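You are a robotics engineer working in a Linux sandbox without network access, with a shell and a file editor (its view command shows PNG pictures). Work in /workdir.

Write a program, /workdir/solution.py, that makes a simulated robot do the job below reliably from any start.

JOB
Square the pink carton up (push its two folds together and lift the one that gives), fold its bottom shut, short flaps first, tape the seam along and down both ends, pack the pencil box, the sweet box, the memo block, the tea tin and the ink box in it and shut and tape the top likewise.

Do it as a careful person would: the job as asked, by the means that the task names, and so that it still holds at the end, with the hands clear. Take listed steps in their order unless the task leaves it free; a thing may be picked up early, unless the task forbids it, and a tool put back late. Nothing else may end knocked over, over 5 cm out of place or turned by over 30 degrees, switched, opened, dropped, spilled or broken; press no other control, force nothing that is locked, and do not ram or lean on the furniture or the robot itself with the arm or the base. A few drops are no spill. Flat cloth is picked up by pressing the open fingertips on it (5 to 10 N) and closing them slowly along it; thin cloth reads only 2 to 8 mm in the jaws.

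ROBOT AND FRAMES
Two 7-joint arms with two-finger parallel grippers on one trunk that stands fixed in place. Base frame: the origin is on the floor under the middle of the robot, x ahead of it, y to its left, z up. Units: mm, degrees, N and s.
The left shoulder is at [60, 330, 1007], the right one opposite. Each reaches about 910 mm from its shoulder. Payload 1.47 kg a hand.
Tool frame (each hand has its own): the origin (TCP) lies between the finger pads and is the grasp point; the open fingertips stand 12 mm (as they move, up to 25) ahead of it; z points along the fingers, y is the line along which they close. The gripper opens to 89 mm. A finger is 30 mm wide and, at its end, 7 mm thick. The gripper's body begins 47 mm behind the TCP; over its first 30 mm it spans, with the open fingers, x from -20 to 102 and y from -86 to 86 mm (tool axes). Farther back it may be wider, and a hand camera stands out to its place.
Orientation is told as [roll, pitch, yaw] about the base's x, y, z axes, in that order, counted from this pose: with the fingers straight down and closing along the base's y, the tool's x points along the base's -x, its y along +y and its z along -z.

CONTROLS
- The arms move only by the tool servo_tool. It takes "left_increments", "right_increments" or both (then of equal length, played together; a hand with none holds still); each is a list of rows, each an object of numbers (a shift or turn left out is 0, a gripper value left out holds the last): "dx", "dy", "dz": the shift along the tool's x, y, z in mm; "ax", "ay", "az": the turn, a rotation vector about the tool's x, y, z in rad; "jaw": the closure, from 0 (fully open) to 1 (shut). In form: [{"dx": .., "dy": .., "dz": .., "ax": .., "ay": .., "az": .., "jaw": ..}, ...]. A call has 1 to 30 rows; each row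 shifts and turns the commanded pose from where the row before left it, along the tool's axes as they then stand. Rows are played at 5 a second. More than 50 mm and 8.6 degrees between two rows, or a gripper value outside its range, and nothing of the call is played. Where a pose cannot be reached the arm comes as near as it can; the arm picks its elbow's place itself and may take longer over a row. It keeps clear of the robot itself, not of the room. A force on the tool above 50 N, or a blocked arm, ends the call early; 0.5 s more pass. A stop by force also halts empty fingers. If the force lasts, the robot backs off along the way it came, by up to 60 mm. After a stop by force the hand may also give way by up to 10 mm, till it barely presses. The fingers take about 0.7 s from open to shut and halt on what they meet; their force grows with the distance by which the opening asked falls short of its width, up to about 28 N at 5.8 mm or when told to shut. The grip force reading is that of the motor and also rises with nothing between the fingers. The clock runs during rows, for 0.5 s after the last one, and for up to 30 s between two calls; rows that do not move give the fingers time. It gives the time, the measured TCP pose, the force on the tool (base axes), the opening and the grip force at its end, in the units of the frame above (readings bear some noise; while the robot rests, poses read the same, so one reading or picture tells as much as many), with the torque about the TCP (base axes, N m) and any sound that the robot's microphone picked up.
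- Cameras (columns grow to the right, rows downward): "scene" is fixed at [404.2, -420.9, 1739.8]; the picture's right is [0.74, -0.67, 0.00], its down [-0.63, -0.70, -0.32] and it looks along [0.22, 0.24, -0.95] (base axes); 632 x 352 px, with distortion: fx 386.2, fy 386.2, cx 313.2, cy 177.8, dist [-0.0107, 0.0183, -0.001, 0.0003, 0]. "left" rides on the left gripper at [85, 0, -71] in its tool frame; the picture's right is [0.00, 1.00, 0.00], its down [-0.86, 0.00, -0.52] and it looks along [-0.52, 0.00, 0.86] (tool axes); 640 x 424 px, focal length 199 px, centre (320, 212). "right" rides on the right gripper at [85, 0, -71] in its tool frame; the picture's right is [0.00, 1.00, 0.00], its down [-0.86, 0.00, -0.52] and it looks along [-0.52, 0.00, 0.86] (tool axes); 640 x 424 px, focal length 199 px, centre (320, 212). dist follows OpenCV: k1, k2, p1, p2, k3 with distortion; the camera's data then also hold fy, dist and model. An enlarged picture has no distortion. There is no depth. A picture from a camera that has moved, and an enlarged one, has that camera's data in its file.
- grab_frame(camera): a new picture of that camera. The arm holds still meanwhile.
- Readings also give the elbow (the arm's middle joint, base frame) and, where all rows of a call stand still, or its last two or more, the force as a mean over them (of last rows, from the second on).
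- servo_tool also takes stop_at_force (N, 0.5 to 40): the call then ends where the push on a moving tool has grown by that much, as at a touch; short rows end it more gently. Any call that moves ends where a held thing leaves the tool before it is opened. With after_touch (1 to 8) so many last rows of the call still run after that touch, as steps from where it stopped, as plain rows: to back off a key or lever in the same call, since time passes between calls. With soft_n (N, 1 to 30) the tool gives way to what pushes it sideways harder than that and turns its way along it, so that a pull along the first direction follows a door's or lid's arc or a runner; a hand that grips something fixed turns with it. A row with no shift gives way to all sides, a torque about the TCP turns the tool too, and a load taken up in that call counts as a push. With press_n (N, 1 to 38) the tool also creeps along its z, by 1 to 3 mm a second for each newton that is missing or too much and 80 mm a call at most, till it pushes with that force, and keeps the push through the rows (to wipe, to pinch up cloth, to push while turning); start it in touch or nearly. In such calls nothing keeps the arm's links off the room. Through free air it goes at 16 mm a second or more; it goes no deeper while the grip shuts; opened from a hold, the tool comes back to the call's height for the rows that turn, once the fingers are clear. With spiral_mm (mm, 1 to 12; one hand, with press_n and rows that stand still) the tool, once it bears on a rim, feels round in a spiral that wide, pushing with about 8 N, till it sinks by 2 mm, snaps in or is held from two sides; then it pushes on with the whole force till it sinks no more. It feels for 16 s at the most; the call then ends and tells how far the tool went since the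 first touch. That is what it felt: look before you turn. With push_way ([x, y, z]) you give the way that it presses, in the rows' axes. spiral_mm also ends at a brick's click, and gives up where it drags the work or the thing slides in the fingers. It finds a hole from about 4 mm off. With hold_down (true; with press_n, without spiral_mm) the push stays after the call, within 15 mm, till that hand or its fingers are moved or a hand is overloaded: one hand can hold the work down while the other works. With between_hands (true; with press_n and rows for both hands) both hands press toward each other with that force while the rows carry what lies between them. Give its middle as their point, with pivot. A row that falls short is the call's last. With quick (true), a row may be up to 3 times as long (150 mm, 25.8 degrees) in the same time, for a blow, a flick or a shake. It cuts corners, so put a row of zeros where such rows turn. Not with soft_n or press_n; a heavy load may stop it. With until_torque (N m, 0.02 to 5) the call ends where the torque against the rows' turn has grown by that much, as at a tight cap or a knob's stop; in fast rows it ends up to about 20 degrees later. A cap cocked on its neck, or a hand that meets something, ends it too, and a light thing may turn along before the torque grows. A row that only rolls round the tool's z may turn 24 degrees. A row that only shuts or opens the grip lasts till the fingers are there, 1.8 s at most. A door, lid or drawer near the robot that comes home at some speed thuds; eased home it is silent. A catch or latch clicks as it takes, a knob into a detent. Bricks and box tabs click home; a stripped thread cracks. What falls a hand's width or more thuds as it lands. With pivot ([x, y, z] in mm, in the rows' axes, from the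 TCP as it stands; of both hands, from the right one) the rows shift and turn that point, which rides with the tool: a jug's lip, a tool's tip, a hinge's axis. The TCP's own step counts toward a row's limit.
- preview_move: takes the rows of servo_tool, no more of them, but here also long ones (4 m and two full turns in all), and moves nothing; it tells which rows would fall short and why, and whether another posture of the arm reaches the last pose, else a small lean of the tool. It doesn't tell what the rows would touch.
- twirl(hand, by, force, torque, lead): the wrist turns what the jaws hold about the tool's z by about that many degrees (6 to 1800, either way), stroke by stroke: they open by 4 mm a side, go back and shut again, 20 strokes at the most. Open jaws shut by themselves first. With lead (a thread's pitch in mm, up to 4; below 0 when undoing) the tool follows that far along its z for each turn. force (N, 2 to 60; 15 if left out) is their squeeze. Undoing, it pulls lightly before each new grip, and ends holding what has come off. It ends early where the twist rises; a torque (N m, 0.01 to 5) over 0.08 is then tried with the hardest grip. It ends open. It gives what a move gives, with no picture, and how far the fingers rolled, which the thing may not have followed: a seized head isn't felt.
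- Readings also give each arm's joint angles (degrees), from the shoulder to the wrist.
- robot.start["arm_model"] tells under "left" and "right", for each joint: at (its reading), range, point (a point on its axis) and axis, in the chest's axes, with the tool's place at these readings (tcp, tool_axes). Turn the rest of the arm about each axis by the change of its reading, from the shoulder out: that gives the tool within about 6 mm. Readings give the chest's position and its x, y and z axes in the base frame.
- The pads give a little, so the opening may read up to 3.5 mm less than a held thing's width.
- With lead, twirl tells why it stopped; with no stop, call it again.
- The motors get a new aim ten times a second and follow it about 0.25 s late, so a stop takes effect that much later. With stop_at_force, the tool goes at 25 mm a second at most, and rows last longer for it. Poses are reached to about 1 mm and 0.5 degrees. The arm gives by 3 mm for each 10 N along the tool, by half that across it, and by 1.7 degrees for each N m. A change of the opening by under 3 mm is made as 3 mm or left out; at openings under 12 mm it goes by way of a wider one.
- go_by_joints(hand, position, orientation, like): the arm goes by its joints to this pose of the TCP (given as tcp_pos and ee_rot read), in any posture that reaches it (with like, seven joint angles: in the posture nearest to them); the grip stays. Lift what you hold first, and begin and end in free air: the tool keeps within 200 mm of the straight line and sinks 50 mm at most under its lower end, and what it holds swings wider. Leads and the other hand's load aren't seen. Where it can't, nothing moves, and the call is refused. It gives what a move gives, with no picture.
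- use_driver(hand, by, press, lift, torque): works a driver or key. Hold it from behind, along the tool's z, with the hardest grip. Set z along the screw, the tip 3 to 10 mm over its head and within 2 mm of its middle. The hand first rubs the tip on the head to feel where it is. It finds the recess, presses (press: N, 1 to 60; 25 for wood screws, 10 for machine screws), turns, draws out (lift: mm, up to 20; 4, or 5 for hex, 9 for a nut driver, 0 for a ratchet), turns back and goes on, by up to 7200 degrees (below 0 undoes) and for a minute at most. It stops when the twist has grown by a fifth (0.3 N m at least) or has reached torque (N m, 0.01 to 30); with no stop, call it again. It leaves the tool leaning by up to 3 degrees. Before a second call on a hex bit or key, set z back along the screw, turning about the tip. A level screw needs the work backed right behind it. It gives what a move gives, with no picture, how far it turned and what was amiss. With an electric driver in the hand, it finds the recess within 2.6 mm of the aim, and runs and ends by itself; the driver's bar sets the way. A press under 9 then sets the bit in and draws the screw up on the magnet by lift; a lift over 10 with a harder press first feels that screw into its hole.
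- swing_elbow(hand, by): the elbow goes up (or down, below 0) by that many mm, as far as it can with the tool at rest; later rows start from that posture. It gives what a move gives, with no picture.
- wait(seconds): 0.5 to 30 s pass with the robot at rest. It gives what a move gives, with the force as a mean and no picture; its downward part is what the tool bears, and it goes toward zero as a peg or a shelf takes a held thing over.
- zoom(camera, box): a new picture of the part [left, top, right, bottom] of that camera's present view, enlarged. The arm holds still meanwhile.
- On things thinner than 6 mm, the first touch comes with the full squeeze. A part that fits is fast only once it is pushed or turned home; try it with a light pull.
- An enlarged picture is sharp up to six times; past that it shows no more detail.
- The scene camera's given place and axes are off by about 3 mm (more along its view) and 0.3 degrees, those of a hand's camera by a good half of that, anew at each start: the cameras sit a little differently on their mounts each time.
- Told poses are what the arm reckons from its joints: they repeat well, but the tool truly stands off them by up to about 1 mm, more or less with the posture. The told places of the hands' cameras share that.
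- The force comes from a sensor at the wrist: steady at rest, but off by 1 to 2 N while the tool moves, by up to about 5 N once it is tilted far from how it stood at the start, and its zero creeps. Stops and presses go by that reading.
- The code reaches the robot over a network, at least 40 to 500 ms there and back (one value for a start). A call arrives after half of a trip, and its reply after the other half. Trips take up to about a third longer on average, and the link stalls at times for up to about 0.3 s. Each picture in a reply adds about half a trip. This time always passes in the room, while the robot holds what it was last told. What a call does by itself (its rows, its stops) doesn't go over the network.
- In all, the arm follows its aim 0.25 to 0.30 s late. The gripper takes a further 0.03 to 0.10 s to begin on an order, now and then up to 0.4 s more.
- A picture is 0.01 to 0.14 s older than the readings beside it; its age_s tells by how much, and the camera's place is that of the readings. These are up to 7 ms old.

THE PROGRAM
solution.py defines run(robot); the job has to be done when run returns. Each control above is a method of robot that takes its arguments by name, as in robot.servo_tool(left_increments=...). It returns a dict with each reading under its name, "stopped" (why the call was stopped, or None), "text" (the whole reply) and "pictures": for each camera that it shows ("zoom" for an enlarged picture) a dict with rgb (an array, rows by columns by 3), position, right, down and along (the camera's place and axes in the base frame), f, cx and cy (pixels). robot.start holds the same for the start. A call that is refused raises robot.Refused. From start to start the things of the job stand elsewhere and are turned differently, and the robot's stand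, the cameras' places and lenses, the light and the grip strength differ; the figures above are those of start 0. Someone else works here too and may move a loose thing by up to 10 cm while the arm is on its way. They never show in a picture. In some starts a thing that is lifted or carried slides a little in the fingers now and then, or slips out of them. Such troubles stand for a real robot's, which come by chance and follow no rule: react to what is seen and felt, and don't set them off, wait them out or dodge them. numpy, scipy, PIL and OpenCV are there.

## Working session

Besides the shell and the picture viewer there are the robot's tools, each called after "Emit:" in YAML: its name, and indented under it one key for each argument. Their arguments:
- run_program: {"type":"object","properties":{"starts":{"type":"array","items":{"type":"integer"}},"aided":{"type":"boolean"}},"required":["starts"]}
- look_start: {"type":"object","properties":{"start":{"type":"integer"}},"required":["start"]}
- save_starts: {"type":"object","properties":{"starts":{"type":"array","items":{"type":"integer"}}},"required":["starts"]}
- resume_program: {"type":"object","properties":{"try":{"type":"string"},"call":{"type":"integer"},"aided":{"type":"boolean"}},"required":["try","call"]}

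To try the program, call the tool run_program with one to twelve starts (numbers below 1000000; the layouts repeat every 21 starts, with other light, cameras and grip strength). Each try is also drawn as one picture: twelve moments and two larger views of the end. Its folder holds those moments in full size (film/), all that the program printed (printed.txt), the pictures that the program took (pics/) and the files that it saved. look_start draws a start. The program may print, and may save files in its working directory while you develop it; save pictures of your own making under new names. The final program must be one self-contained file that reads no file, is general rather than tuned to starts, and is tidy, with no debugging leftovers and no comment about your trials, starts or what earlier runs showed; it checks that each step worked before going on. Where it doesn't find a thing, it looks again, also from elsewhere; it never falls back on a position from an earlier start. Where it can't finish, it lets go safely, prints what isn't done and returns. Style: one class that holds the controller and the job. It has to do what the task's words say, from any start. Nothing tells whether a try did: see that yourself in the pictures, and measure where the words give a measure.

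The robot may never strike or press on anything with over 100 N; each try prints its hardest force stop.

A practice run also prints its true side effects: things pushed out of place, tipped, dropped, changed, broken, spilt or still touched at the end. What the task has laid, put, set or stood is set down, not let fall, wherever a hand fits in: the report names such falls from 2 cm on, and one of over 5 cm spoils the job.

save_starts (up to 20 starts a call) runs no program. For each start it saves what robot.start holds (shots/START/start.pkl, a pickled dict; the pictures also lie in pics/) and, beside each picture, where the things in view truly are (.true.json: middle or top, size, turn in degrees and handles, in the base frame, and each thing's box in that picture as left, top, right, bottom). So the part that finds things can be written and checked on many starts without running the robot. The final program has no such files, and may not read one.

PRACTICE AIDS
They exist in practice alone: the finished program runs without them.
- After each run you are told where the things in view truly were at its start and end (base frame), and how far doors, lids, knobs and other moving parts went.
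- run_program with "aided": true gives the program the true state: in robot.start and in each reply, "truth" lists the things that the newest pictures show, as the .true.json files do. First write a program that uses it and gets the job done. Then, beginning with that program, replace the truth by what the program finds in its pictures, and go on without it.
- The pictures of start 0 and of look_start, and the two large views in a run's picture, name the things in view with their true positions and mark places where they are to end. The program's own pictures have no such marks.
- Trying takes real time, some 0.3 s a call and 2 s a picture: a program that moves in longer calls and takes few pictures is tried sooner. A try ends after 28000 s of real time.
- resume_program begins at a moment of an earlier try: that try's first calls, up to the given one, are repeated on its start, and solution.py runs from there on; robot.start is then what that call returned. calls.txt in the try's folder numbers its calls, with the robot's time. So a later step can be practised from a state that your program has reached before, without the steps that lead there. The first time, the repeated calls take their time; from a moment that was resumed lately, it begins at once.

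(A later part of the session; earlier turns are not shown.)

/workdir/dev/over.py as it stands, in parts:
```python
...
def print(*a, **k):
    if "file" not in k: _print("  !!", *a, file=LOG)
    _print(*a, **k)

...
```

Emit:
run_program:
  starts: [1003,1012,1013,1014,1015,1016,1017,1018,1019,1020,1021,1022]

```text
start 1003: the program ran to its end; ended at 1623 s after 638 calls; force stops 0; side effects: none; picture: runs/070_start1003/film.png
truly, at the start (base frame, mm): pencil box middle [525.0, 28.0, 751.0], turned -69.0 degrees; pink carton inside top [611.0, -209.0, 818.0], turned -98.0 degrees; sweet box middle [615.0, 192.0, 753.0], turned -103.0 degrees; memo block middle [864.0, 60.0, 755.0], turned -154.0 degrees; tea tin middle [844.0, 156.0, 759.0], turned -157.0 degrees; ink box middle [762.0, 31.0, 760.0], turned -179.0 degrees; pink carton left bottom flap middle [575.0, -174.0, 748.0], turned to 0.0 degrees (shut 90.0, open 0.0); pink carton front bottom flap middle [567.0, -203.0, 742.0], turned to 0.0 degrees (shut 90.0, open 0.0); pink carton back bottom flap middle [547.0, -352.0, 751.0], turned to 0.0 degrees (shut 90.0, open 0.0); tea strainer middle [700.0, 883.0, 765.0], turned -90.0 degrees; pink carton left wall middle [659.0, -185.0, 748.0], turned to 2.0 degrees (shut 90.0, open 0.0); pink carton back wall middle [635.0, -364.0, 751.0], turned to 178.0 degrees (shut 90.0, open 0.0); blossom tea flask middle [780.0, 883.0, 804.0], turned -90.0 degrees
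truly, at the end (base frame, mm): pink carton middle [611.0, -123.0, 792.0], turned 164.0 degrees; pencil box middle [615.0, -89.0, 758.0], turned -12.0 degrees; sweet box middle [569.0, 6.0, 760.0], turned 74.0 degrees; memo block middle [716.0, -31.0, 762.0], turned -107.0 degrees; tea tin middle [643.0, -12.0, 762.0], turned -148.0 degrees; ink box middle [617.0, -91.0, 789.0], turned 161.0 degrees
truly, parts that move: pink carton left bottom flap turns from 90 (shut) to 0 (open) degrees: 0 at the start, 0 to 157.2 on the way, 89.7 at the end; pink carton front bottom flap turns from 90 (shut) to 0 (open) degrees: 0 at the start, 0 to 90.3 on the way, 90 at the end; pink carton back bottom flap turns from 90 (shut) to 0 (open) degrees: 0 at the start, 0 to 90.3 on the way, 90 at the end; pink carton left wall turns from 90 (shut) to 0 (open) degrees: 2 at the start, 2 to 135 on the way, 91.3 at the end; pink carton back wall turns from 90 (shut) to 0 (open) degrees: 178 at the start, 45 to 178 on the way, 88.7 at the end; pink carton back top flap turns from 90 (shut) to 0 (open) degrees: 0 at the start, -78.3 to 90.3 on the way, 90.3 at the end; pink carton left top flap turns from 90 (shut) to 0 (open) degrees: 0 at the start, 0 to 143.4 on the way, 90 at the end; pink carton front top flap turns from 90 (shut) to 0 (open) degrees: 0 at the start, -77 to 90.3 on the way, 90.2 at the end
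Attempt 1 to bend the long top flaps out failed: a long flap stands up
Attempt 2 to bend the long top flaps out failed: a long flap stands up

start 1012: the program ran to its end; ended at 1343 s after 585 calls; force stops 0; side effects: none; picture: runs/070_start1012/film.png
truly, at the start (base frame, mm): pink carton middle [612.0, -244.0, 742.0], turned -73.0 degrees; pencil box middle [815.0, 47.0, 751.0], turned 132.0 degrees; pink carton inside top [569.0, -257.0, 818.0], turned -73.0 degrees; sweet box middle [548.0, -63.0, 753.0], turned 64.0 degrees; memo block middle [565.0, 42.0, 755.0], turned -56.0 degrees; tea tin middle [656.0, -22.0, 759.0], turned 12.0 degrees; ink box middle [602.0, 139.0, 760.0], turned 81.0 degrees; pink carton left bottom flap middle [522.0, -239.0, 748.0], turned to 0.0 degrees (shut 90.0, open 0.0); pink carton front bottom flap middle [527.0, -269.0, 742.0], turned to 0.0 degrees (shut 90.0, open 0.0); pink carton left wall middle [603.0, -215.0, 748.0], turned to 2.0 degrees (shut 90.0, open 0.0); pink carton back bottom flap middle [570.0, -413.0, 751.0], turned to 0.0 degrees (shut 90.0, open 0.0); pink carton left top flap middle [685.0, -191.0, 748.0], turned to 0.0 degrees (shut 90.0, open 0.0); pink carton back wall middle [655.0, -387.0, 751.0], turned to 178.0 degrees (shut 90.0, open 0.0)
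truly, at the end (base frame, mm): pink carton middle [610.0, -121.0, 792.0], turned 165.0 degrees; pencil box middle [613.0, -84.0, 758.0], turned 164.0 degrees; pink carton inside top [630.0, -47.0, 748.0], turned 165.0 degrees; sweet box middle [564.0, 0.0, 760.0], turned -103.0 degrees; memo block middle [710.0, -30.0, 762.0], turned -105.0 degrees; tea tin middle [637.0, -12.0, 762.0], turned -14.0 degrees; ink box middle [616.0, -89.0, 789.0], turned 74.0 degrees
truly, parts that move: pink carton left bottom flap turns from 90 (shut) to 0 (open) degrees: 0 at the start, 0 to 150 on the way, 89.7 at the end; pink carton front bottom flap turns from 90 (shut) to 0 (open) degrees: 0 at the start, 0 to 90.4 on the way, 90 at the end; pink carton left wall turns from 90 (shut) to 0 (open) degrees: 2 at the start, 2 to 135 on the way, 90.9 at the end; pink carton back bottom flap turns from 90 (shut) to 0 (open) degrees: 0 at the start, 0 to 90.4 on the way, 90 at the end; pink carton left top flap turns from 90 (shut) to 0 (open) degrees: 0 at the start, 0 to 143.5 on the way, 90 at the end; pink carton back wall turns from 90 (shut) to 0 (open) degrees: 178 at the start, 45 to 178 on the way, 89.1 at the end; pink carton front top flap turns from 90 (shut) to 0 (open) degrees: 0 at the start, -75.7 to 90.3 on the way, 90.2 at the end; pink carton back top flap turns from 90 (shut) to 0 (open) degrees: 0 at the start, -75.7 to 90.3 on the way, 90.3 at the end
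Attempt 1 to move the goods aside failed: the sweet box was missed

start 1013: the program ran to its end; ended at 1466 s after 626 calls; force stops 0; side effects: none; picture: runs/070_start1013/film.png
truly, at the start (base frame, mm): pink carton middle [663.0, -132.0, 742.0], turned -98.0 degrees; pencil box middle [823.0, 70.0, 751.0], turned -22.0 degrees; pink carton inside top [619.0, -125.0, 818.0], turned -98.0 degrees; sweet box middle [894.0, 170.0, 753.0], turned -131.0 degrees; memo block middle [646.0, 22.0, 755.0], turned -178.0 degrees; tea tin middle [589.0, 110.0, 759.0], turned 145.0 degrees; ink box middle [687.0, 217.0, 760.0], turned 55.0 degrees; pink carton back bottom flap middle [554.0, -268.0, 751.0], turned to 0.0 degrees (shut 90.0, open 0.0); pink carton right bottom flap middle [553.0, -298.0, 744.0], turned to -0.0 degrees (shut 90.0, open 0.0); pink carton front bottom flap middle [575.0, -119.0, 742.0], turned to 0.0 degrees (shut 90.0, open 0.0); pink carton left bottom flap middle [583.0, -90.0, 748.0], turned to 0.0 degrees (shut 90.0, open 0.0); pink carton back wall middle [641.0, -280.0, 751.0], turned to 178.0 degrees (shut 90.0, open 0.0); pink carton left wall middle [667.0, -102.0, 748.0], turned to 2.0 degrees (shut 90.0, open 0.0); pink carton back top flap middle [729.0, -293.0, 751.0], turned to 0.0 degrees (shut 90.0, open 0.0); pink carton front top flap middle [751.0, -144.0, 742.0], turned to 0.0 degrees (shut 90.0, open 0.0); pink carton left top flap middle [751.0, -114.0, 748.0], turned to 0.0 degrees (shut 90.0, open 0.0)
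truly, at the end (base frame, mm): pink carton middle [609.0, -121.0, 792.0], turned 164.0 degrees; pencil box middle [616.0, -84.0, 758.0], turned -8.0 degrees; pink carton inside top [630.0, -47.0, 748.0], turned 164.0 degrees; sweet box middle [569.0, 6.0, 760.0], turned 73.0 degrees; memo block middle [713.0, -30.0, 762.0], turned 75.0 degrees; tea tin middle [640.0, -9.0, 762.0], turned 130.0 degrees; ink box middle [617.0, -89.0, 789.0], turned 73.0 degrees
truly, parts that move: pink carton back bottom flap turns from 90 (shut) to 0 (open) degrees: 0 at the start, 0 to 90.4 on the way, 90 at the end; pink carton right bottom flap turns from 90 (shut) to 0 (open) degrees: -0 at the start, -0 to 150.5 on the way, 89.7 at the end; pink carton front bottom flap turns from 90 (shut) to 0 (open) degrees: 0 at the start, 0 to 90.4 on the way, 90 at the end; pink carton left bottom flap turns from 90 (shut) to 0 (open) degrees: 0 at the start, 0 to 152.1 on the way, 89.7 at the end; pink carton back wall turns from 90 (shut) to 0 (open) degrees: 178 at the start, 45 to 178 on the way, 89.1 at the end; pink carton left wall turns from 90 (shut) to 0 (open) degrees: 2 at the start, 2 to 135 on the way, 90.9 at the end; pink carton back top flap turns from 90 (shut) to 0 (open) degrees: 0 at the start, -76.7 to 90.3 on the way, 90.3 at the end; pink carton front top flap turns from 90 (shut) to 0 (open) degrees: 0 at the start, -74.6 to 90.3 on the way, 90.3 at the end
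Attempt 1 to tape the bottom failed: a held thing slipped out
Attempt 1 to tape the top failed: a held thing slipped out

start 1014: the program ran to its end; ended at 1385 s after 616 calls; force stops 0; side effects: none; picture: runs/070_start1014/film.png
truly, at the start (base frame, mm): pink carton middle [676.0, -226.0, 742.0], turned -106.0 degrees; pencil box middle [896.0, -129.0, 751.0], turned 66.0 degrees; pink carton inside top [633.0, -214.0, 818.0], turned -106.0 degrees; sweet box middle [794.0, 136.0, 753.0], turned -129.0 degrees; memo block middle [743.0, 25.0, 755.0], turned -80.0 degrees; tea tin middle [648.0, -30.0, 759.0], turned -122.0 degrees; ink box middle [650.0, 150.0, 760.0], turned 82.0 degrees; pink carton back bottom flap middle [551.0, -346.0, 751.0], turned to 0.0 degrees (shut 90.0, open 0.0); pink carton front bottom flap middle [591.0, -202.0, 742.0], turned to 0.0 degrees (shut 90.0, open 0.0); pink carton left bottom flap middle [603.0, -174.0, 748.0], turned to 0.0 degrees (shut 90.0, open 0.0); pink carton back wall middle [636.0, -370.0, 751.0], turned to 178.0 degrees (shut 90.0, open 0.0); pink carton left wall middle [684.0, -197.0, 748.0], turned to 2.0 degrees (shut 90.0, open 0.0)
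truly, at the end (base frame, mm): pink carton middle [610.0, -123.0, 792.0], turned 164.0 degrees; pencil box middle [613.0, -87.0, 758.0], turned -14.0 degrees; pink carton inside top [630.0, -50.0, 748.0], turned 164.0 degrees; sweet box middle [566.0, -2.0, 760.0], turned 75.0 degrees; memo block middle [712.0, -31.0, 762.0], turned -105.0 degrees; tea tin middle [640.0, -13.0, 762.0], turned -135.0 degrees; ink box middle [617.0, -92.0, 789.0], turned -16.0 degrees
truly, parts that move: pink carton back bottom flap turns from 90 (shut) to 0 (open) degrees: 0 at the start, 0 to 90.4 on the way, 90 at the end; pink carton front bottom flap turns from 90 (shut) to 0 (open) degrees: 0 at the start, 0 to 90.4 on the way, 90 at the end; pink carton left bottom flap turns from 90 (shut) to 0 (open) degrees: 0 at the start, 0 to 151.7 on the way, 89.7 at the end; pink carton back wall turns from 90 (shut) to 0 (open) degrees: 178 at the start, 45 to 178 on the way, 89.2 at the end; pink carton left wall turns from 90 (shut) to 0 (open) degrees: 2 at the start, 2 to 135 on the way, 90.8 at the end; pink carton back top flap turns from 90 (shut) to 0 (open) degrees: 0 at the start, -76.3 to 90.3 on the way, 90.3 at the end; pink carton left top flap turns from 90 (shut) to 0 (open) degrees: 0 at the start, 0 to 143.5 on the way, 90 at the end; pink carton front top flap turns from 90 (shut) to 0 (open) degrees: 0 at the start, -74.8 to 90.3 on the way, 90.2 at the end

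start 1015: the program ran to its end; ended at 1287 s after 560 calls; force stops 0; side effects: none; picture: runs/070_start1015/film.png
truly, at the start (base frame, mm): pink carton middle [667.0, -148.0, 742.0], turned -88.0 degrees; pencil box middle [769.0, 140.0, 751.0], turned -76.0 degrees; pink carton inside top [622.0, -149.0, 818.0], turned -88.0 degrees; sweet box middle [584.0, 42.0, 753.0], turned 152.0 degrees; memo block middle [712.0, 270.0, 755.0], turned -30.0 degrees; tea tin middle [596.0, 161.0, 759.0], turned -148.0 degrees; ink box middle [684.0, 148.0, 760.0], turned -116.0 degrees; pink carton left bottom flap middle [581.0, -120.0, 748.0], turned to 0.0 degrees (shut 90.0, open 0.0); pink carton front bottom flap middle [578.0, -151.0, 742.0], turned to 0.0 degrees (shut 90.0, open 0.0); pink carton back bottom flap middle [582.0, -301.0, 751.0], turned to 0.0 degrees (shut 90.0, open 0.0); pink carton left wall middle [666.0, -118.0, 748.0], turned to 2.0 degrees (shut 90.0, open 0.0); pink carton back wall middle [671.0, -298.0, 751.0], turned to 178.0 degrees (shut 90.0, open 0.0); pink carton left top flap middle [751.0, -115.0, 748.0], turned to 0.0 degrees (shut 90.0, open 0.0); pink carton front top flap middle [755.0, -145.0, 742.0], turned to 0.0 degrees (shut 90.0, open 0.0)
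truly, at the end (base frame, mm): pink carton middle [610.0, -124.0, 792.0], turned 165.0 degrees; pencil box middle [615.0, -91.0, 758.0], turned -10.0 degrees; pink carton inside top [630.0, -50.0, 748.0], turned 165.0 degrees; sweet box middle [565.0, -6.0, 760.0], turned 83.0 degrees; memo block middle [713.0, -33.0, 762.0], turned -105.0 degrees; tea tin middle [637.0, -13.0, 762.0], turned -155.0 degrees; ink box middle [617.0, -91.0, 789.0], turned 163.0 degrees
truly, parts that move: pink carton left bottom flap turns from 90 (shut) to 0 (open) degrees: 0 at the start, 0 to 142.3 on the way, 89.7 at the end; pink carton front bottom flap turns from 90 (shut) to 0 (open) degrees: 0 at the start, 0 to 90.4 on the way, 90 at the end; pink carton back bottom flap turns from 90 (shut) to 0 (open) degrees: 0 at the start, 0 to 90.4 on the way, 90 at the end; pink carton left wall turns from 90 (shut) to 0 (open) degrees: 2 at the start, 2 to 135 on the way, 90.6 at the end; pink carton back wall turns from 90 (shut) to 0 (open) degrees: 178 at the start, 45 to 178 on the way, 89.4 at the end; pink carton left top flap turns from 90 (shut) to 0 (open) degrees: 0 at the start, 0 to 143.5 on the way, 90 at the end; pink carton front top flap turns from 90 (shut) to 0 (open) degrees: 0 at the start, -74.2 to 90.3 on the way, 90.2 at the end; pink carton back top flap turns from 90 (shut) to 0 (open) degrees: 0 at the start, -76 to 90.3 on the way, 90.3 at the end

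start 1016: the program ran to its end; ended at 1443 s after 645 calls; force stops 0; side effects: none; picture: runs/070_start1016/film.png
truly, at the start (base frame, mm): pink carton middle [629.0, -256.0, 742.0], turned -63.0 degrees; pencil box middle [807.0, 88.0, 751.0], turned 47.0 degrees; pink carton inside top [589.0, -276.0, 818.0], turned -63.0 degrees; sweet box middle [626.0, 5.0, 753.0], turned -142.0 degrees; memo block middle [532.0, -21.0, 755.0], turned -100.0 degrees; tea tin middle [729.0, -36.0, 759.0], turned -106.0 degrees; ink box middle [641.0, 149.0, 760.0], turned 107.0 degrees; pink carton left bottom flap middle [539.0, -268.0, 748.0], turned to 0.0 degrees (shut 90.0, open 0.0); pink carton front bottom flap middle [549.0, -296.0, 742.0], turned to 0.0 degrees (shut 90.0, open 0.0); pink carton left wall middle [615.0, -229.0, 748.0], turned to 2.0 degrees (shut 90.0, open 0.0); pink carton back bottom flap middle [617.0, -430.0, 751.0], turned to 0.0 degrees (shut 90.0, open 0.0); pink carton back wall middle [696.0, -390.0, 751.0], turned to 178.0 degrees (shut 90.0, open 0.0); pink carton left top flap middle [691.0, -191.0, 748.0], turned to 0.0 degrees (shut 90.0, open 0.0); pink carton front top flap middle [708.0, -216.0, 742.0], turned to 0.0 degrees (shut 90.0, open 0.0); pink carton back top flap middle [776.0, -350.0, 751.0], turned to 0.0 degrees (shut 90.0, open 0.0); blue tape gun middle [677.0, -607.0, 769.0], turned 8.0 degrees
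truly, at the end (base frame, mm): pink carton middle [609.0, -121.0, 792.0], turned 164.0 degrees; pencil box middle [613.0, -85.0, 758.0], turned -13.0 degrees; pink carton inside top [630.0, -47.0, 748.0], turned 164.0 degrees; sweet box middle [588.0, 0.0, 760.0], turned 74.0 degrees; memo block middle [666.0, -17.0, 761.0], turned -107.0 degrees; tea tin middle [629.0, -8.0, 789.0], turned 113.0 degrees; ink box middle [616.0, -87.0, 789.0], turned 72.0 degrees
truly, parts that move: pink carton left bottom flap turns from 90 (shut) to 0 (open) degrees: 0 at the start, 0 to 148.6 on the way, 89.7 at the end; pink carton front bottom flap turns from 90 (shut) to 0 (open) degrees: 0 at the start, 0 to 90.4 on the way, 90 at the end; pink carton left wall turns from 90 (shut) to 0 (open) degrees: 2 at the start, 2 to 135 on the way, 91.7 at the end; pink carton back bottom flap turns from 90 (shut) to 0 (open) degrees: 0 at the start, 0 to 90.4 on the way, 90 at the end; pink carton back wall turns from 90 (shut) to 0 (open) degrees: 178 at the start, 45 to 178 on the way, 88.3 at the end; pink carton left top flap turns from 90 (shut) to 0 (open) degrees: 0 at the start, 0 to 147.7 on the way, 90 at the end; pink carton front top flap turns from 90 (shut) to 0 (open) degrees: 0 at the start, -76.7 to 90.3 on the way, 90.2 at the end; pink carton back top flap turns from 90 (shut) to 0 (open) degrees: 0 at the start, -74.4 to 90.3 on the way, 90.3 at the end
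Attempt 1 to pack the tea tin failed: something is in the way
Attempt 2 to pack the tea tin failed: something is in the way

start 1017: the program ran to its end; ended at 1648 s after 658 calls; force stops 0; side effects: none; picture: runs/070_start1017/film.png
truly, at the start (base frame, mm): pink carton middle [627.0, -196.0, 742.0], turned -75.0 degrees; pencil box middle [848.0, 58.0, 751.0], turned -33.0 degrees; pink carton inside top [584.0, -207.0, 818.0], turned -75.0 degrees; sweet box middle [638.0, 163.0, 753.0], turned -138.0 degrees; memo block middle [808.0, -51.0, 755.0], turned -20.0 degrees; tea tin middle [554.0, 32.0, 759.0], turned -11.0 degrees; ink box middle [630.0, 25.0, 760.0], turned -75.0 degrees; pink carton back bottom flap middle [580.0, -364.0, 751.0], turned to 0.0 degrees (shut 90.0, open 0.0); pink carton front bottom flap middle [542.0, -219.0, 742.0], turned to 0.0 degrees (shut 90.0, open 0.0); pink carton left bottom flap middle [537.0, -189.0, 748.0], turned to 0.0 degrees (shut 90.0, open 0.0); pink carton right bottom flap middle [592.0, -392.0, 744.0], turned to -0.0 degrees (shut 90.0, open 0.0); pink carton back wall middle [666.0, -341.0, 751.0], turned to 178.0 degrees (shut 90.0, open 0.0); pink carton left wall middle [620.0, -167.0, 748.0], turned to 2.0 degrees (shut 90.0, open 0.0); pink carton right wall middle [674.0, -370.0, 744.0], turned to 2.0 degrees (shut 90.0, open 0.0); pink carton back top flap middle [752.0, -318.0, 751.0], turned to 0.0 degrees (shut 90.0, open 0.0); pink carton front top flap middle [713.0, -173.0, 742.0], turned to 0.0 degrees (shut 90.0, open 0.0)
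truly, at the end (base frame, mm): pink carton middle [604.0, -123.0, 792.0], turned 164.0 degrees; pencil box middle [610.0, -89.0, 758.0], turned -12.0 degrees; pink carton inside top [625.0, -49.0, 748.0], turned 164.0 degrees; sweet box middle [557.0, -2.0, 760.0], turned 75.0 degrees; memo block middle [702.0, -34.0, 762.0], turned -16.0 degrees; tea tin middle [632.0, -16.0, 762.0], turned -59.0 degrees; ink box middle [610.0, -93.0, 789.0], turned 163.0 degrees
truly, parts that move: pink carton back bottom flap turns from 90 (shut) to 0 (open) degrees: 0 at the start, 0 to 90.4 on the way, 90 at the end; pink carton front bottom flap turns from 90 (shut) to 0 (open) degrees: 0 at the start, 0 to 90.4 on the way, 90 at the end; pink carton left bottom flap turns from 90 (shut) to 0 (open) degrees: 0 at the start, 0 to 152.6 on the way, 89.7 at the end; pink carton right bottom flap turns from 90 (shut) to 0 (open) degrees: -0 at the start, -0 to 150.5 on the way, 89.7 at the end; pink carton back wall turns from 90 (shut) to 0 (open) degrees: 178 at the start, 45 to 178 on the way, 88.8 at the end; pink carton left wall turns from 90 (shut) to 0 (open) degrees: 2 at the start, 2 to 92.3 on the way, 91.2 at the end; pink carton right wall turns from 90 (shut) to 0 (open) degrees: 2 at the start, 2 to 135 on the way, 91.2 at the end; pink carton back top flap turns from 90 (shut) to 0 (open) degrees: 0 at the start, -74.6 to 90.3 on the way, 90.3 at the end
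Attempt 1 to move the goods aside failed: the tea tin was missed
Attempt 2 to move the goods aside failed: the sweet box lies otherwise than thought
Attempt 3 to move the goods aside failed: a held thing slipped out
Attempt 4 to move the goods aside failed: a held thing slipped out
Attempt 5 to move the goods aside failed: a held thing slipped out

start 1018: the program ran to its end; ended at 1636 s after 844 calls; force stops 0; side effects: none; picture: runs/070_start1018/film.png
truly, at the start (base frame, mm): pink carton middle [639.0, -139.0, 742.0], turned -71.0 degrees; pencil box middle [593.0, 47.0, 751.0], turned -17.0 degrees; pink carton inside top [597.0, -153.0, 818.0], turned -71.0 degrees; sweet box middle [875.0, 203.0, 753.0], turned -69.0 degrees; memo block middle [630.0, 274.0, 755.0], turned 1.0 degrees; tea tin middle [746.0, 57.0, 759.0], turned -67.0 degrees; ink box middle [731.0, 189.0, 760.0], turned -140.0 degrees; pink carton back bottom flap middle [603.0, -309.0, 751.0], turned to 0.0 degrees (shut 90.0, open 0.0); pink carton front bottom flap middle [555.0, -167.0, 742.0], turned to 0.0 degrees (shut 90.0, open 0.0); pink carton left bottom flap middle [549.0, -137.0, 748.0], turned to 0.0 degrees (shut 90.0, open 0.0); pink carton back wall middle [687.0, -281.0, 751.0], turned to 178.0 degrees (shut 90.0, open 0.0); pink carton left wall middle [630.0, -110.0, 748.0], turned to 2.0 degrees (shut 90.0, open 0.0); pink carton back top flap middle [771.0, -252.0, 751.0], turned to 0.0 degrees (shut 90.0, open 0.0); pink carton front top flap middle [723.0, -110.0, 742.0], turned to 0.0 degrees (shut 90.0, open 0.0); pink carton left top flap middle [710.0, -83.0, 748.0], turned to 0.0 degrees (shut 90.0, open 0.0); blue tape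 gun middle [703.0, -553.0, 769.0], turned -19.0 degrees
truly, at the end (base frame, mm): pink carton middle [613.0, -122.0, 792.0], turned 165.0 degrees; pencil box middle [612.0, -86.0, 758.0], turned -12.0 degrees; pink carton inside top [633.0, -48.0, 748.0], turned 165.0 degrees; sweet box middle [564.0, 7.0, 760.0], turned -104.0 degrees; memo block middle [711.0, -28.0, 762.0], turned -105.0 degrees; tea tin middle [640.0, -9.0, 762.0], turned -44.0 degrees; ink box middle [618.0, -86.0, 789.0], turned 162.0 degrees
truly, parts that move: pink carton back bottom flap turns from 90 (shut) to 0 (open) degrees: 0 at the start, 0 to 90.4 on the way, 90 at the end; pink carton front bottom flap turns from 90 (shut) to 0 (open) degrees: 0 at the start, 0 to 90.5 on the way, 90 at the end; pink carton left bottom flap turns from 90 (shut) to 0 (open) degrees: 0 at the start, 0 to 144.6 on the way, 89.7 at the end; pink carton back wall turns from 90 (shut) to 0 (open) degrees: 178 at the start, 45 to 178 on the way, 89.3 at the end; pink carton left wall turns from 90 (shut) to 0 (open) degrees: 2 at the start, 2 to 135 on the way, 90.7 at the end; pink carton back top flap turns from 90 (shut) to 0 (open) degrees: 0 at the start, -78.4 to 90.3 on the way, 90.3 at the end; pink carton front top flap turns from 90 (shut) to 0 (open) degrees: 0 at the start, -78.8 to 90.3 on the way, 90.2 at the end; pink carton left top flap turns from 90 (shut) to 0 (open) degrees: 0 at the start, 0 to 143.5 on the way, 90 at the end
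Attempt 1 to move the goods aside failed: the tea tin was missed
Attempt 1 to bend the long top flaps out failed: a long flap stands up
Attempt 2 to bend the long top flaps out failed: a long flap stands up
Attempt 3 to bend the long top flaps out failed: a long flap stands up
Attempt 4 to bend the long top flaps out failed: a long flap stands up
Attempt 5 to bend the long top flaps out failed: a long flap stands up
Attempt 6 to bend the long top flaps out failed: a long flap stands up
Attempt 1 to push the sweet box aside failed: the flap was missed
Attempt 2 to push the sweet box aside failed: the flap was missed
Attempt 1 to push the memo block aside failed: the flap was missed
Attempt 2 to push the memo block aside failed: the flap was missed

start 1019: the program ran to its end; ended at 1528 s after 707 calls; force stops 5, the hardest at 60 N; side effects: none; picture: runs/070_start1019/film.png
truly, at the start (base frame, mm): pencil box middle [854.0, -19.0, 751.0], turned -82.0 degrees; pink carton inside top [648.0, -242.0, 818.0], turned -117.0 degrees; sweet box middle [598.0, 160.0, 753.0], turned -159.0 degrees; memo block middle [813.0, 95.0, 755.0], turned -98.0 degrees; tea tin middle [563.0, 14.0, 759.0], turned -83.0 degrees; ink box middle [678.0, 15.0, 760.0], turned -139.0 degrees; pink carton back bottom flap middle [540.0, -355.0, 751.0], turned to 0.0 degrees (shut 90.0, open 0.0); pink carton right bottom flap middle [530.0, -384.0, 744.0], turned to -0.0 degrees (shut 90.0, open 0.0); pink carton back wall middle [619.0, -395.0, 751.0], turned to 178.0 degrees (shut 90.0, open 0.0); pink carton front bottom flap middle [608.0, -221.0, 742.0], turned to 0.0 degrees (shut 90.0, open 0.0); pink carton left bottom flap middle [625.0,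 -196.0, 748.0], turned to 0.0 degrees (shut 90.0, open 0.0); pink carton left wall middle [701.0, -235.0, 748.0], turned to 2.0 degrees (shut 90.0, open 0.0); pink carton back top flap middle [699.0, -436.0, 751.0], turned to 0.0 degrees (shut 90.0, open 0.0); pink carton front top flap middle [767.0, -302.0, 742.0], turned to 0.0 degrees (shut 90.0, open 0.0); pink carton left top flap middle [777.0, -273.0, 748.0], turned to 0.0 degrees (shut 90.0, open 0.0)
truly, at the end (base frame, mm): pink carton middle [621.0, -107.0, 793.0], turned 163.0 degrees; pencil box middle [626.0, -64.0, 758.0], turned -9.0 degrees; pink carton inside top [643.0, -34.0, 748.0], turned 163.0 degrees; sweet box middle [577.0, 22.0, 760.0], turned 77.0 degrees; memo block middle [722.0, -9.0, 762.0], turned -106.0 degrees; tea tin middle [654.0, 14.0, 762.0], turned -116.0 degrees; ink box middle [619.0, -49.0, 789.0], turned 156.0 degrees; pink carton front top flap middle [620.0, -112.0, 881.0], turned to -7.1 degrees (shut 90.0, open 0.0)
truly, parts that move: pink carton back bottom flap turns from 90 (shut) to 0 (open) degrees: 0 at the start, 0 to 90.3 on the way, 89.9 at the end; pink carton right bottom flap turns from 90 (shut) to 0 (open) degrees: -0 at the start, -0 to 144.9 on the way, 89.7 at the end; pink carton back wall turns from 90 (shut) to 0 (open) degrees: 178 at the start, 45 to 178 on the way, 89.3 at the end; pink carton front bottom flap turns from 90 (shut) to 0 (open) degrees: 0 at the start, 0 to 90.4 on the way, 89.9 at the end; pink carton left bottom flap turns from 90 (shut) to 0 (open) degrees: 0 at the start, 0 to 155.3 on the way, 89.7 at the end; pink carton left wall turns from 90 (shut) to 0 (open) degrees: 2 at the start, 2 to 135 on the way, 90.7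 at the end; pink carton back top flap turns from 90 (shut) to 0 (open) degrees: 0 at the start, -89.8 to 9 on the way, -5.1 at the end; pink carton front top flap turns from 90 (shut) to 0 (open) degrees: 0 at the start, -76.3 to 4.9 on the way, -7.1 at the end
Attempt 1 to tape the bottom failed: a held thing slipped out
Attempt 1 to pack the ink box failed: the ink box was missed
Attempt 2 to pack the ink box failed: the ink box is not seen
Attempt 1 to fold the top's long flaps failed: the hand met something on its way
Attempt 2 to fold the top's long flaps failed: the hand met something on its way
Attempt 3 to fold the top's long flaps failed: the flap was missed
Attempt 4 to fold the top's long flaps failed: the hand met something on its way
Attempt 5 to fold the top's long flaps failed: the hand met something on its way
Attempt 6 to fold the top's long flaps failed: the flap was missed
Attempt 7 to fold the top's long flaps failed: the hand met something on its way
Not done: fold the top's long flaps; tape the top

start 1020: the program ran to its end; ended at 1348 s after 585 calls; force stops 0; side effects: none; picture: runs/070_start1020/film.png
truly, at the start (base frame, mm): pink carton middle [631.0, -117.0, 742.0], turned -85.0 degrees; pencil box middle [862.0, -8.0, 751.0], turned 156.0 degrees; pink carton inside top [587.0, -120.0, 818.0], turned -85.0 degrees; sweet box middle [764.0, 194.0, 753.0], turned 32.0 degrees; memo block middle [673.0, 91.0, 755.0], turned -102.0 degrees; tea tin middle [565.0, 73.0, 759.0], turned 63.0 degrees; ink box middle [530.0, 203.0, 760.0], turned -95.0 degrees; pink carton back wall middle [644.0, -266.0, 751.0], turned to 178.0 degrees (shut 90.0, open 0.0); pink carton back bottom flap middle [556.0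, -274.0, 751.0], turned to 0.0 degrees (shut 90.0, open 0.0); pink carton back top flap middle [733.0, -258.0, 751.0], turned to 0.0 degrees (shut 90.0, open 0.0); pink carton front bottom flap middle [543.0, -124.0, 742.0], turned to 0.0 degrees (shut 90.0, open 0.0); pink carton left wall middle [629.0, -87.0, 748.0], turned to 2.0 degrees (shut 90.0, open 0.0); pink carton left bottom flap middle [544.0, -94.0, 748.0], turned to 0.0 degrees (shut 90.0, open 0.0); pink carton front top flap middle [720.0, -109.0, 742.0], turned to 0.0 degrees (shut 90.0, open 0.0); pink carton left top flap middle [713.0, -79.0, 748.0], turned to 0.0 degrees (shut 90.0, open 0.0); blue tape gun middle [677.0, -471.0, 769.0], turned 23.0 degrees
truly, at the end (base frame, mm): pink carton middle [610.0, -126.0, 792.0], turned 164.0 degrees; pencil box middle [613.0, -95.0, 758.0], turned 167.0 degrees; pink carton inside top [631.0, -52.0, 748.0], turned 164.0 degrees; sweet box middle [566.0, 4.0, 760.0], turned -105.0 degrees; memo block middle [712.0, -33.0, 762.0], turned 165.0 degrees; tea tin middle [640.0, -13.0, 762.0], turned 45.0 degrees; ink box middle [616.0, -92.0, 789.0], turned 162.0 degrees; blue tape gun middle [679.0, -469.0, 769.0], turned 21.0 degrees
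truly, parts that move: pink carton back wall turns from 90 (shut) to 0 (open) degrees: 178 at the start, 45 to 178 on the way, 88.6 at the end; pink carton back bottom flap turns from 90 (shut) to 0 (open) degrees: 0 at the start, 0 to 90.4 on the way, 90 at the end; pink carton back top flap turns from 90 (shut) to 0 (open) degrees: 0 at the start, -72.2 to 90.3 on the way, 90.3 at the end; pink carton front bottom flap turns from 90 (shut) to 0 (open) degrees: 0 at the start, 0 to 90.4 on the way, 90 at the end; pink carton left wall turns from 90 (shut) to 0 (open) degrees: 2 at the start, 2 to 135 on the way, 91.4 at the end; pink carton left bottom flap turns from 90 (shut) to 0 (open) degrees: 0 at the start, 0 to 152 on the way, 89.7 at the end; pink carton front top flap turns from 90 (shut) to 0 (open) degrees: 0 at the start, -74.9 to 90.3 on the way, 90.2 at the end; pink carton left top flap turns from 90 (shut) to 0 (open) degrees: 0 at the start, 0 to 143.5 on the way, 90 at the end

start 1021: the program ran to its end; ended at 1366 s after 618 calls; force stops 0; side effects: none; picture: runs/070_start1021/film.png
truly, at the start (base frame, mm): pink carton middle [614.0, -99.0, 742.0], turned -92.0 degrees; pencil box middle [816.0, 11.0, 751.0], turned 86.0 degrees; pink carton inside top [570.0, -98.0, 818.0], turned -92.0 degrees; sweet box middle [600.0, 65.0, 753.0], turned 147.0 degrees; memo block middle [704.0, 58.0, 755.0], turned -66.0 degrees; tea tin middle [613.0, 305.0, 759.0], turned -143.0 degrees; ink box middle [559.0, 164.0, 760.0], turned -171.0 degrees; pink carton back bottom flap middle [521.0, -246.0, 751.0], turned to 0.0 degrees (shut 90.0, open 0.0); pink carton front bottom flap middle [526.0, -96.0, 742.0], turned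 to 0.0 degrees (shut 90.0, open 0.0); pink carton left bottom flap middle [531.0, -67.0, 748.0], turned to 0.0 degrees (shut 90.0, open 0.0); pink carton back wall middle [610.0, -249.0, 751.0], turned to 178.0 degrees (shut 90.0, open 0.0); pink carton left wall middle [615.0, -69.0, 748.0], turned to 2.0 degrees (shut 90.0, open 0.0); pink carton back top flap middle [698.0, -252.0, 751.0], turned to 0.0 degrees (shut 90.0, open 0.0); pink carton left top flap middle [700.0, -72.0, 748.0], turned to 0.0 degrees (shut 90.0, open 0.0); pink carton front top flap middle [703.0, -102.0, 742.0], turned to 0.0 degrees (shut 90.0, open 0.0)
truly, at the end (base frame, mm): pink carton middle [611.0, -124.0, 792.0], turned 165.0 degrees; pencil box middle [614.0, -88.0, 758.0], turned 172.0 degrees; pink carton inside top [631.0, -49.0, 748.0], turned 165.0 degrees; sweet box middle [564.0, -3.0, 760.0], turned 79.0 degrees; memo block middle [711.0, -30.0, 762.0], turned -104.0 degrees; tea tin middle [636.0, -11.0, 762.0], turned 160.0 degrees; ink box middle [619.0, -92.0, 789.0], turned 75.0 degrees
truly, parts that move: pink carton back bottom flap turns from 90 (shut) to 0 (open) degrees: 0 at the start, 0 to 90.5 on the way, 90 at the end; pink carton front bottom flap turns from 90 (shut) to 0 (open) degrees: 0 at the start, 0 to 90.5 on the way, 90 at the end; pink carton left bottom flap turns from 90 (shut) to 0 (open) degrees: 0 at the start, 0 to 154.5 on the way, 89.7 at the end; pink carton back wall turns from 90 (shut) to 0 (open) degrees: 178 at the start, 45 to 178 on the way, 90.1 at the end; pink carton left wall turns from 90 (shut) to 0 (open) degrees: 2 at the start, 2 to 135 on the way, 89.9 at the end; pink carton back top flap turns from 90 (shut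) to 0 (open) degrees: 0 at the start, -75.8 to 90.3 on the way, 90.3 at the end; pink carton left top flap turns from 90 (shut) to 0 (open) degrees: 0 at the start, 0 to 143.4 on the way, 90 at the end; pink carton front top flap turns from 90 (shut) to 0 (open) degrees: 0 at the start, -75.3 to 90.3 on the way, 90.2 at the end
Attempt 1 to tape the bottom failed: a held thing slipped out

start 1022: the program ran to its end; ended at 1357 s after 576 calls; force stops 0; side effects: none; picture: runs/070_start1022/film.png
truly, at the start (base frame, mm): pink carton middle [637.0, -93.0, 742.0], turned -87.0 degrees; pencil box middle [839.0, 114.0, 751.0], turned 39.0 degrees; pink carton inside top [592.0, -96.0, 818.0], turned -87.0 degrees; sweet box middle [580.0, 213.0, 753.0], turned -30.0 degrees; memo block middle [729.0, 139.0, 755.0], turned 4.0 degrees; tea tin middle [520.0, 51.0, 759.0], turned 3.0 degrees; ink box middle [841.0, -39.0, 760.0], turned 172.0 degrees; pink carton back bottom flap middle [557.0, -248.0, 751.0], turned to 0.0 degrees (shut 90.0, open 0.0); pink carton front bottom flap middle [548.0, -98.0, 742.0], turned to 0.0 degrees (shut 90.0, open 0.0); pink carton back wall middle [646.0, -243.0, 751.0], turned to 178.0 degrees (shut 90.0, open 0.0); pink carton left bottom flap middle [550.0, -68.0, 748.0], turned to 0.0 degrees (shut 90.0, open 0.0); pink carton left wall middle [635.0, -63.0, 748.0], turned to 2.0 degrees (shut 90.0, open 0.0); pink carton back top flap middle [734.0, -238.0, 751.0], turned to 0.0 degrees (shut 90.0, open 0.0); pink carton front top flap middle [726.0, -88.0, 742.0], turned to 0.0 degrees (shut 90.0, open 0.0); pink carton left top flap middle [720.0, -58.0, 748.0], turned to 0.0 degrees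 (shut 90.0, open 0.0); blue tape gun middle [689.0, -513.0, 769.0], turned 5.0 degrees
truly, at the end (base frame, mm): pink carton middle [616.0, -124.0, 792.0], turned 165.0 degrees; pencil box middle [619.0, -93.0, 758.0], turned -10.0 degrees; pink carton inside top [635.0, -50.0, 748.0], turned 165.0 degrees; sweet box middle [572.0, -2.0, 760.0], turned -102.0 degrees; memo block middle [717.0, -28.0, 762.0], turned -13.0 degrees; tea tin middle [642.0, -10.0, 762.0], turned -77.0 degrees
truly, parts that move: pink carton back bottom flap turns from 90 (shut) to 0 (open) degrees: 0 at the start, 0 to 90.3 on the way, 90 at the end; pink carton front bottom flap turns from 90 (shut) to 0 (open) degrees: 0 at the start, 0 to 90.4 on the way, 90 at the end; pink carton back wall turns from 90 (shut) to 0 (open) degrees: 178 at the start, 45 to 178 on the way, 90.2 at the end; pink carton left bottom flap turns from 90 (shut) to 0 (open) degrees: 0 at the start, 0 to 161.5 on the way, 89.7 at the end; pink carton left wall turns from 90 (shut) to 0 (open) degrees: 2 at the start, 2 to 135 on the way, 89.8 at the end; pink carton back top flap turns from 90 (shut) to 0 (open) degrees: 0 at the start, -75.5 to 90.3 on the way, 90.3 at the end; pink carton front top flap turns from 90 (shut) to 0 (open) degrees: 0 at the start, -77 to 90.3 on the way, 90.2 at the end; pink carton left top flap turns from 90 (shut) to 0 (open) degrees: 0 at the start, 0 to 143.5 on the way, 90 at the end
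```

```bash
cd /workdir
ls runs/070_start1019/film; python3 - <<'E'
import glob
n=sorted(int(f.split('/')[-1].split('_')[0]) for f in glob.glob('/workdir/runs/070_start1019/pics/*_zoom.png'))
print(n[-75:])
E
grep -n "" runs/070_start1019/calls.txt | sed -n '1,3p;$p'
```

```text
00_0s.png
01_48s.png
02_87s.png
03_151s.png
04_250s.png
05_354s.png
06_542s.png
07_709s.png
08_887s.png
09_1098s.png
10_1285s.png
11_1528s.png
[420, 421, 422, 426, 431, 439, 454, 455, 456, 459, 464, 473, 484, 485, 486, 492, 497, 507, 523, 524, 525, 528, 530, 542, 543, 544, 549, 555, 556, 557, 560, 567, 569, 574, 586, 595, 596, 597, 600, 606, 607, 608, 614, 620, 621, 622, 625, 638, 639, 640, 644, 657, 658, 659, 663, 676, 677, 678, 683, 689, 690, 691, 694, 707, 708, 709, 725, 726, 727, 743, 744, 745, 754, 755, 756]
1:1 5.4 s go_by_joints
2:2 10.8 s go_by_joints
3:3 11.0 s zoom
707:707 1528.1 s go_by_joints
```

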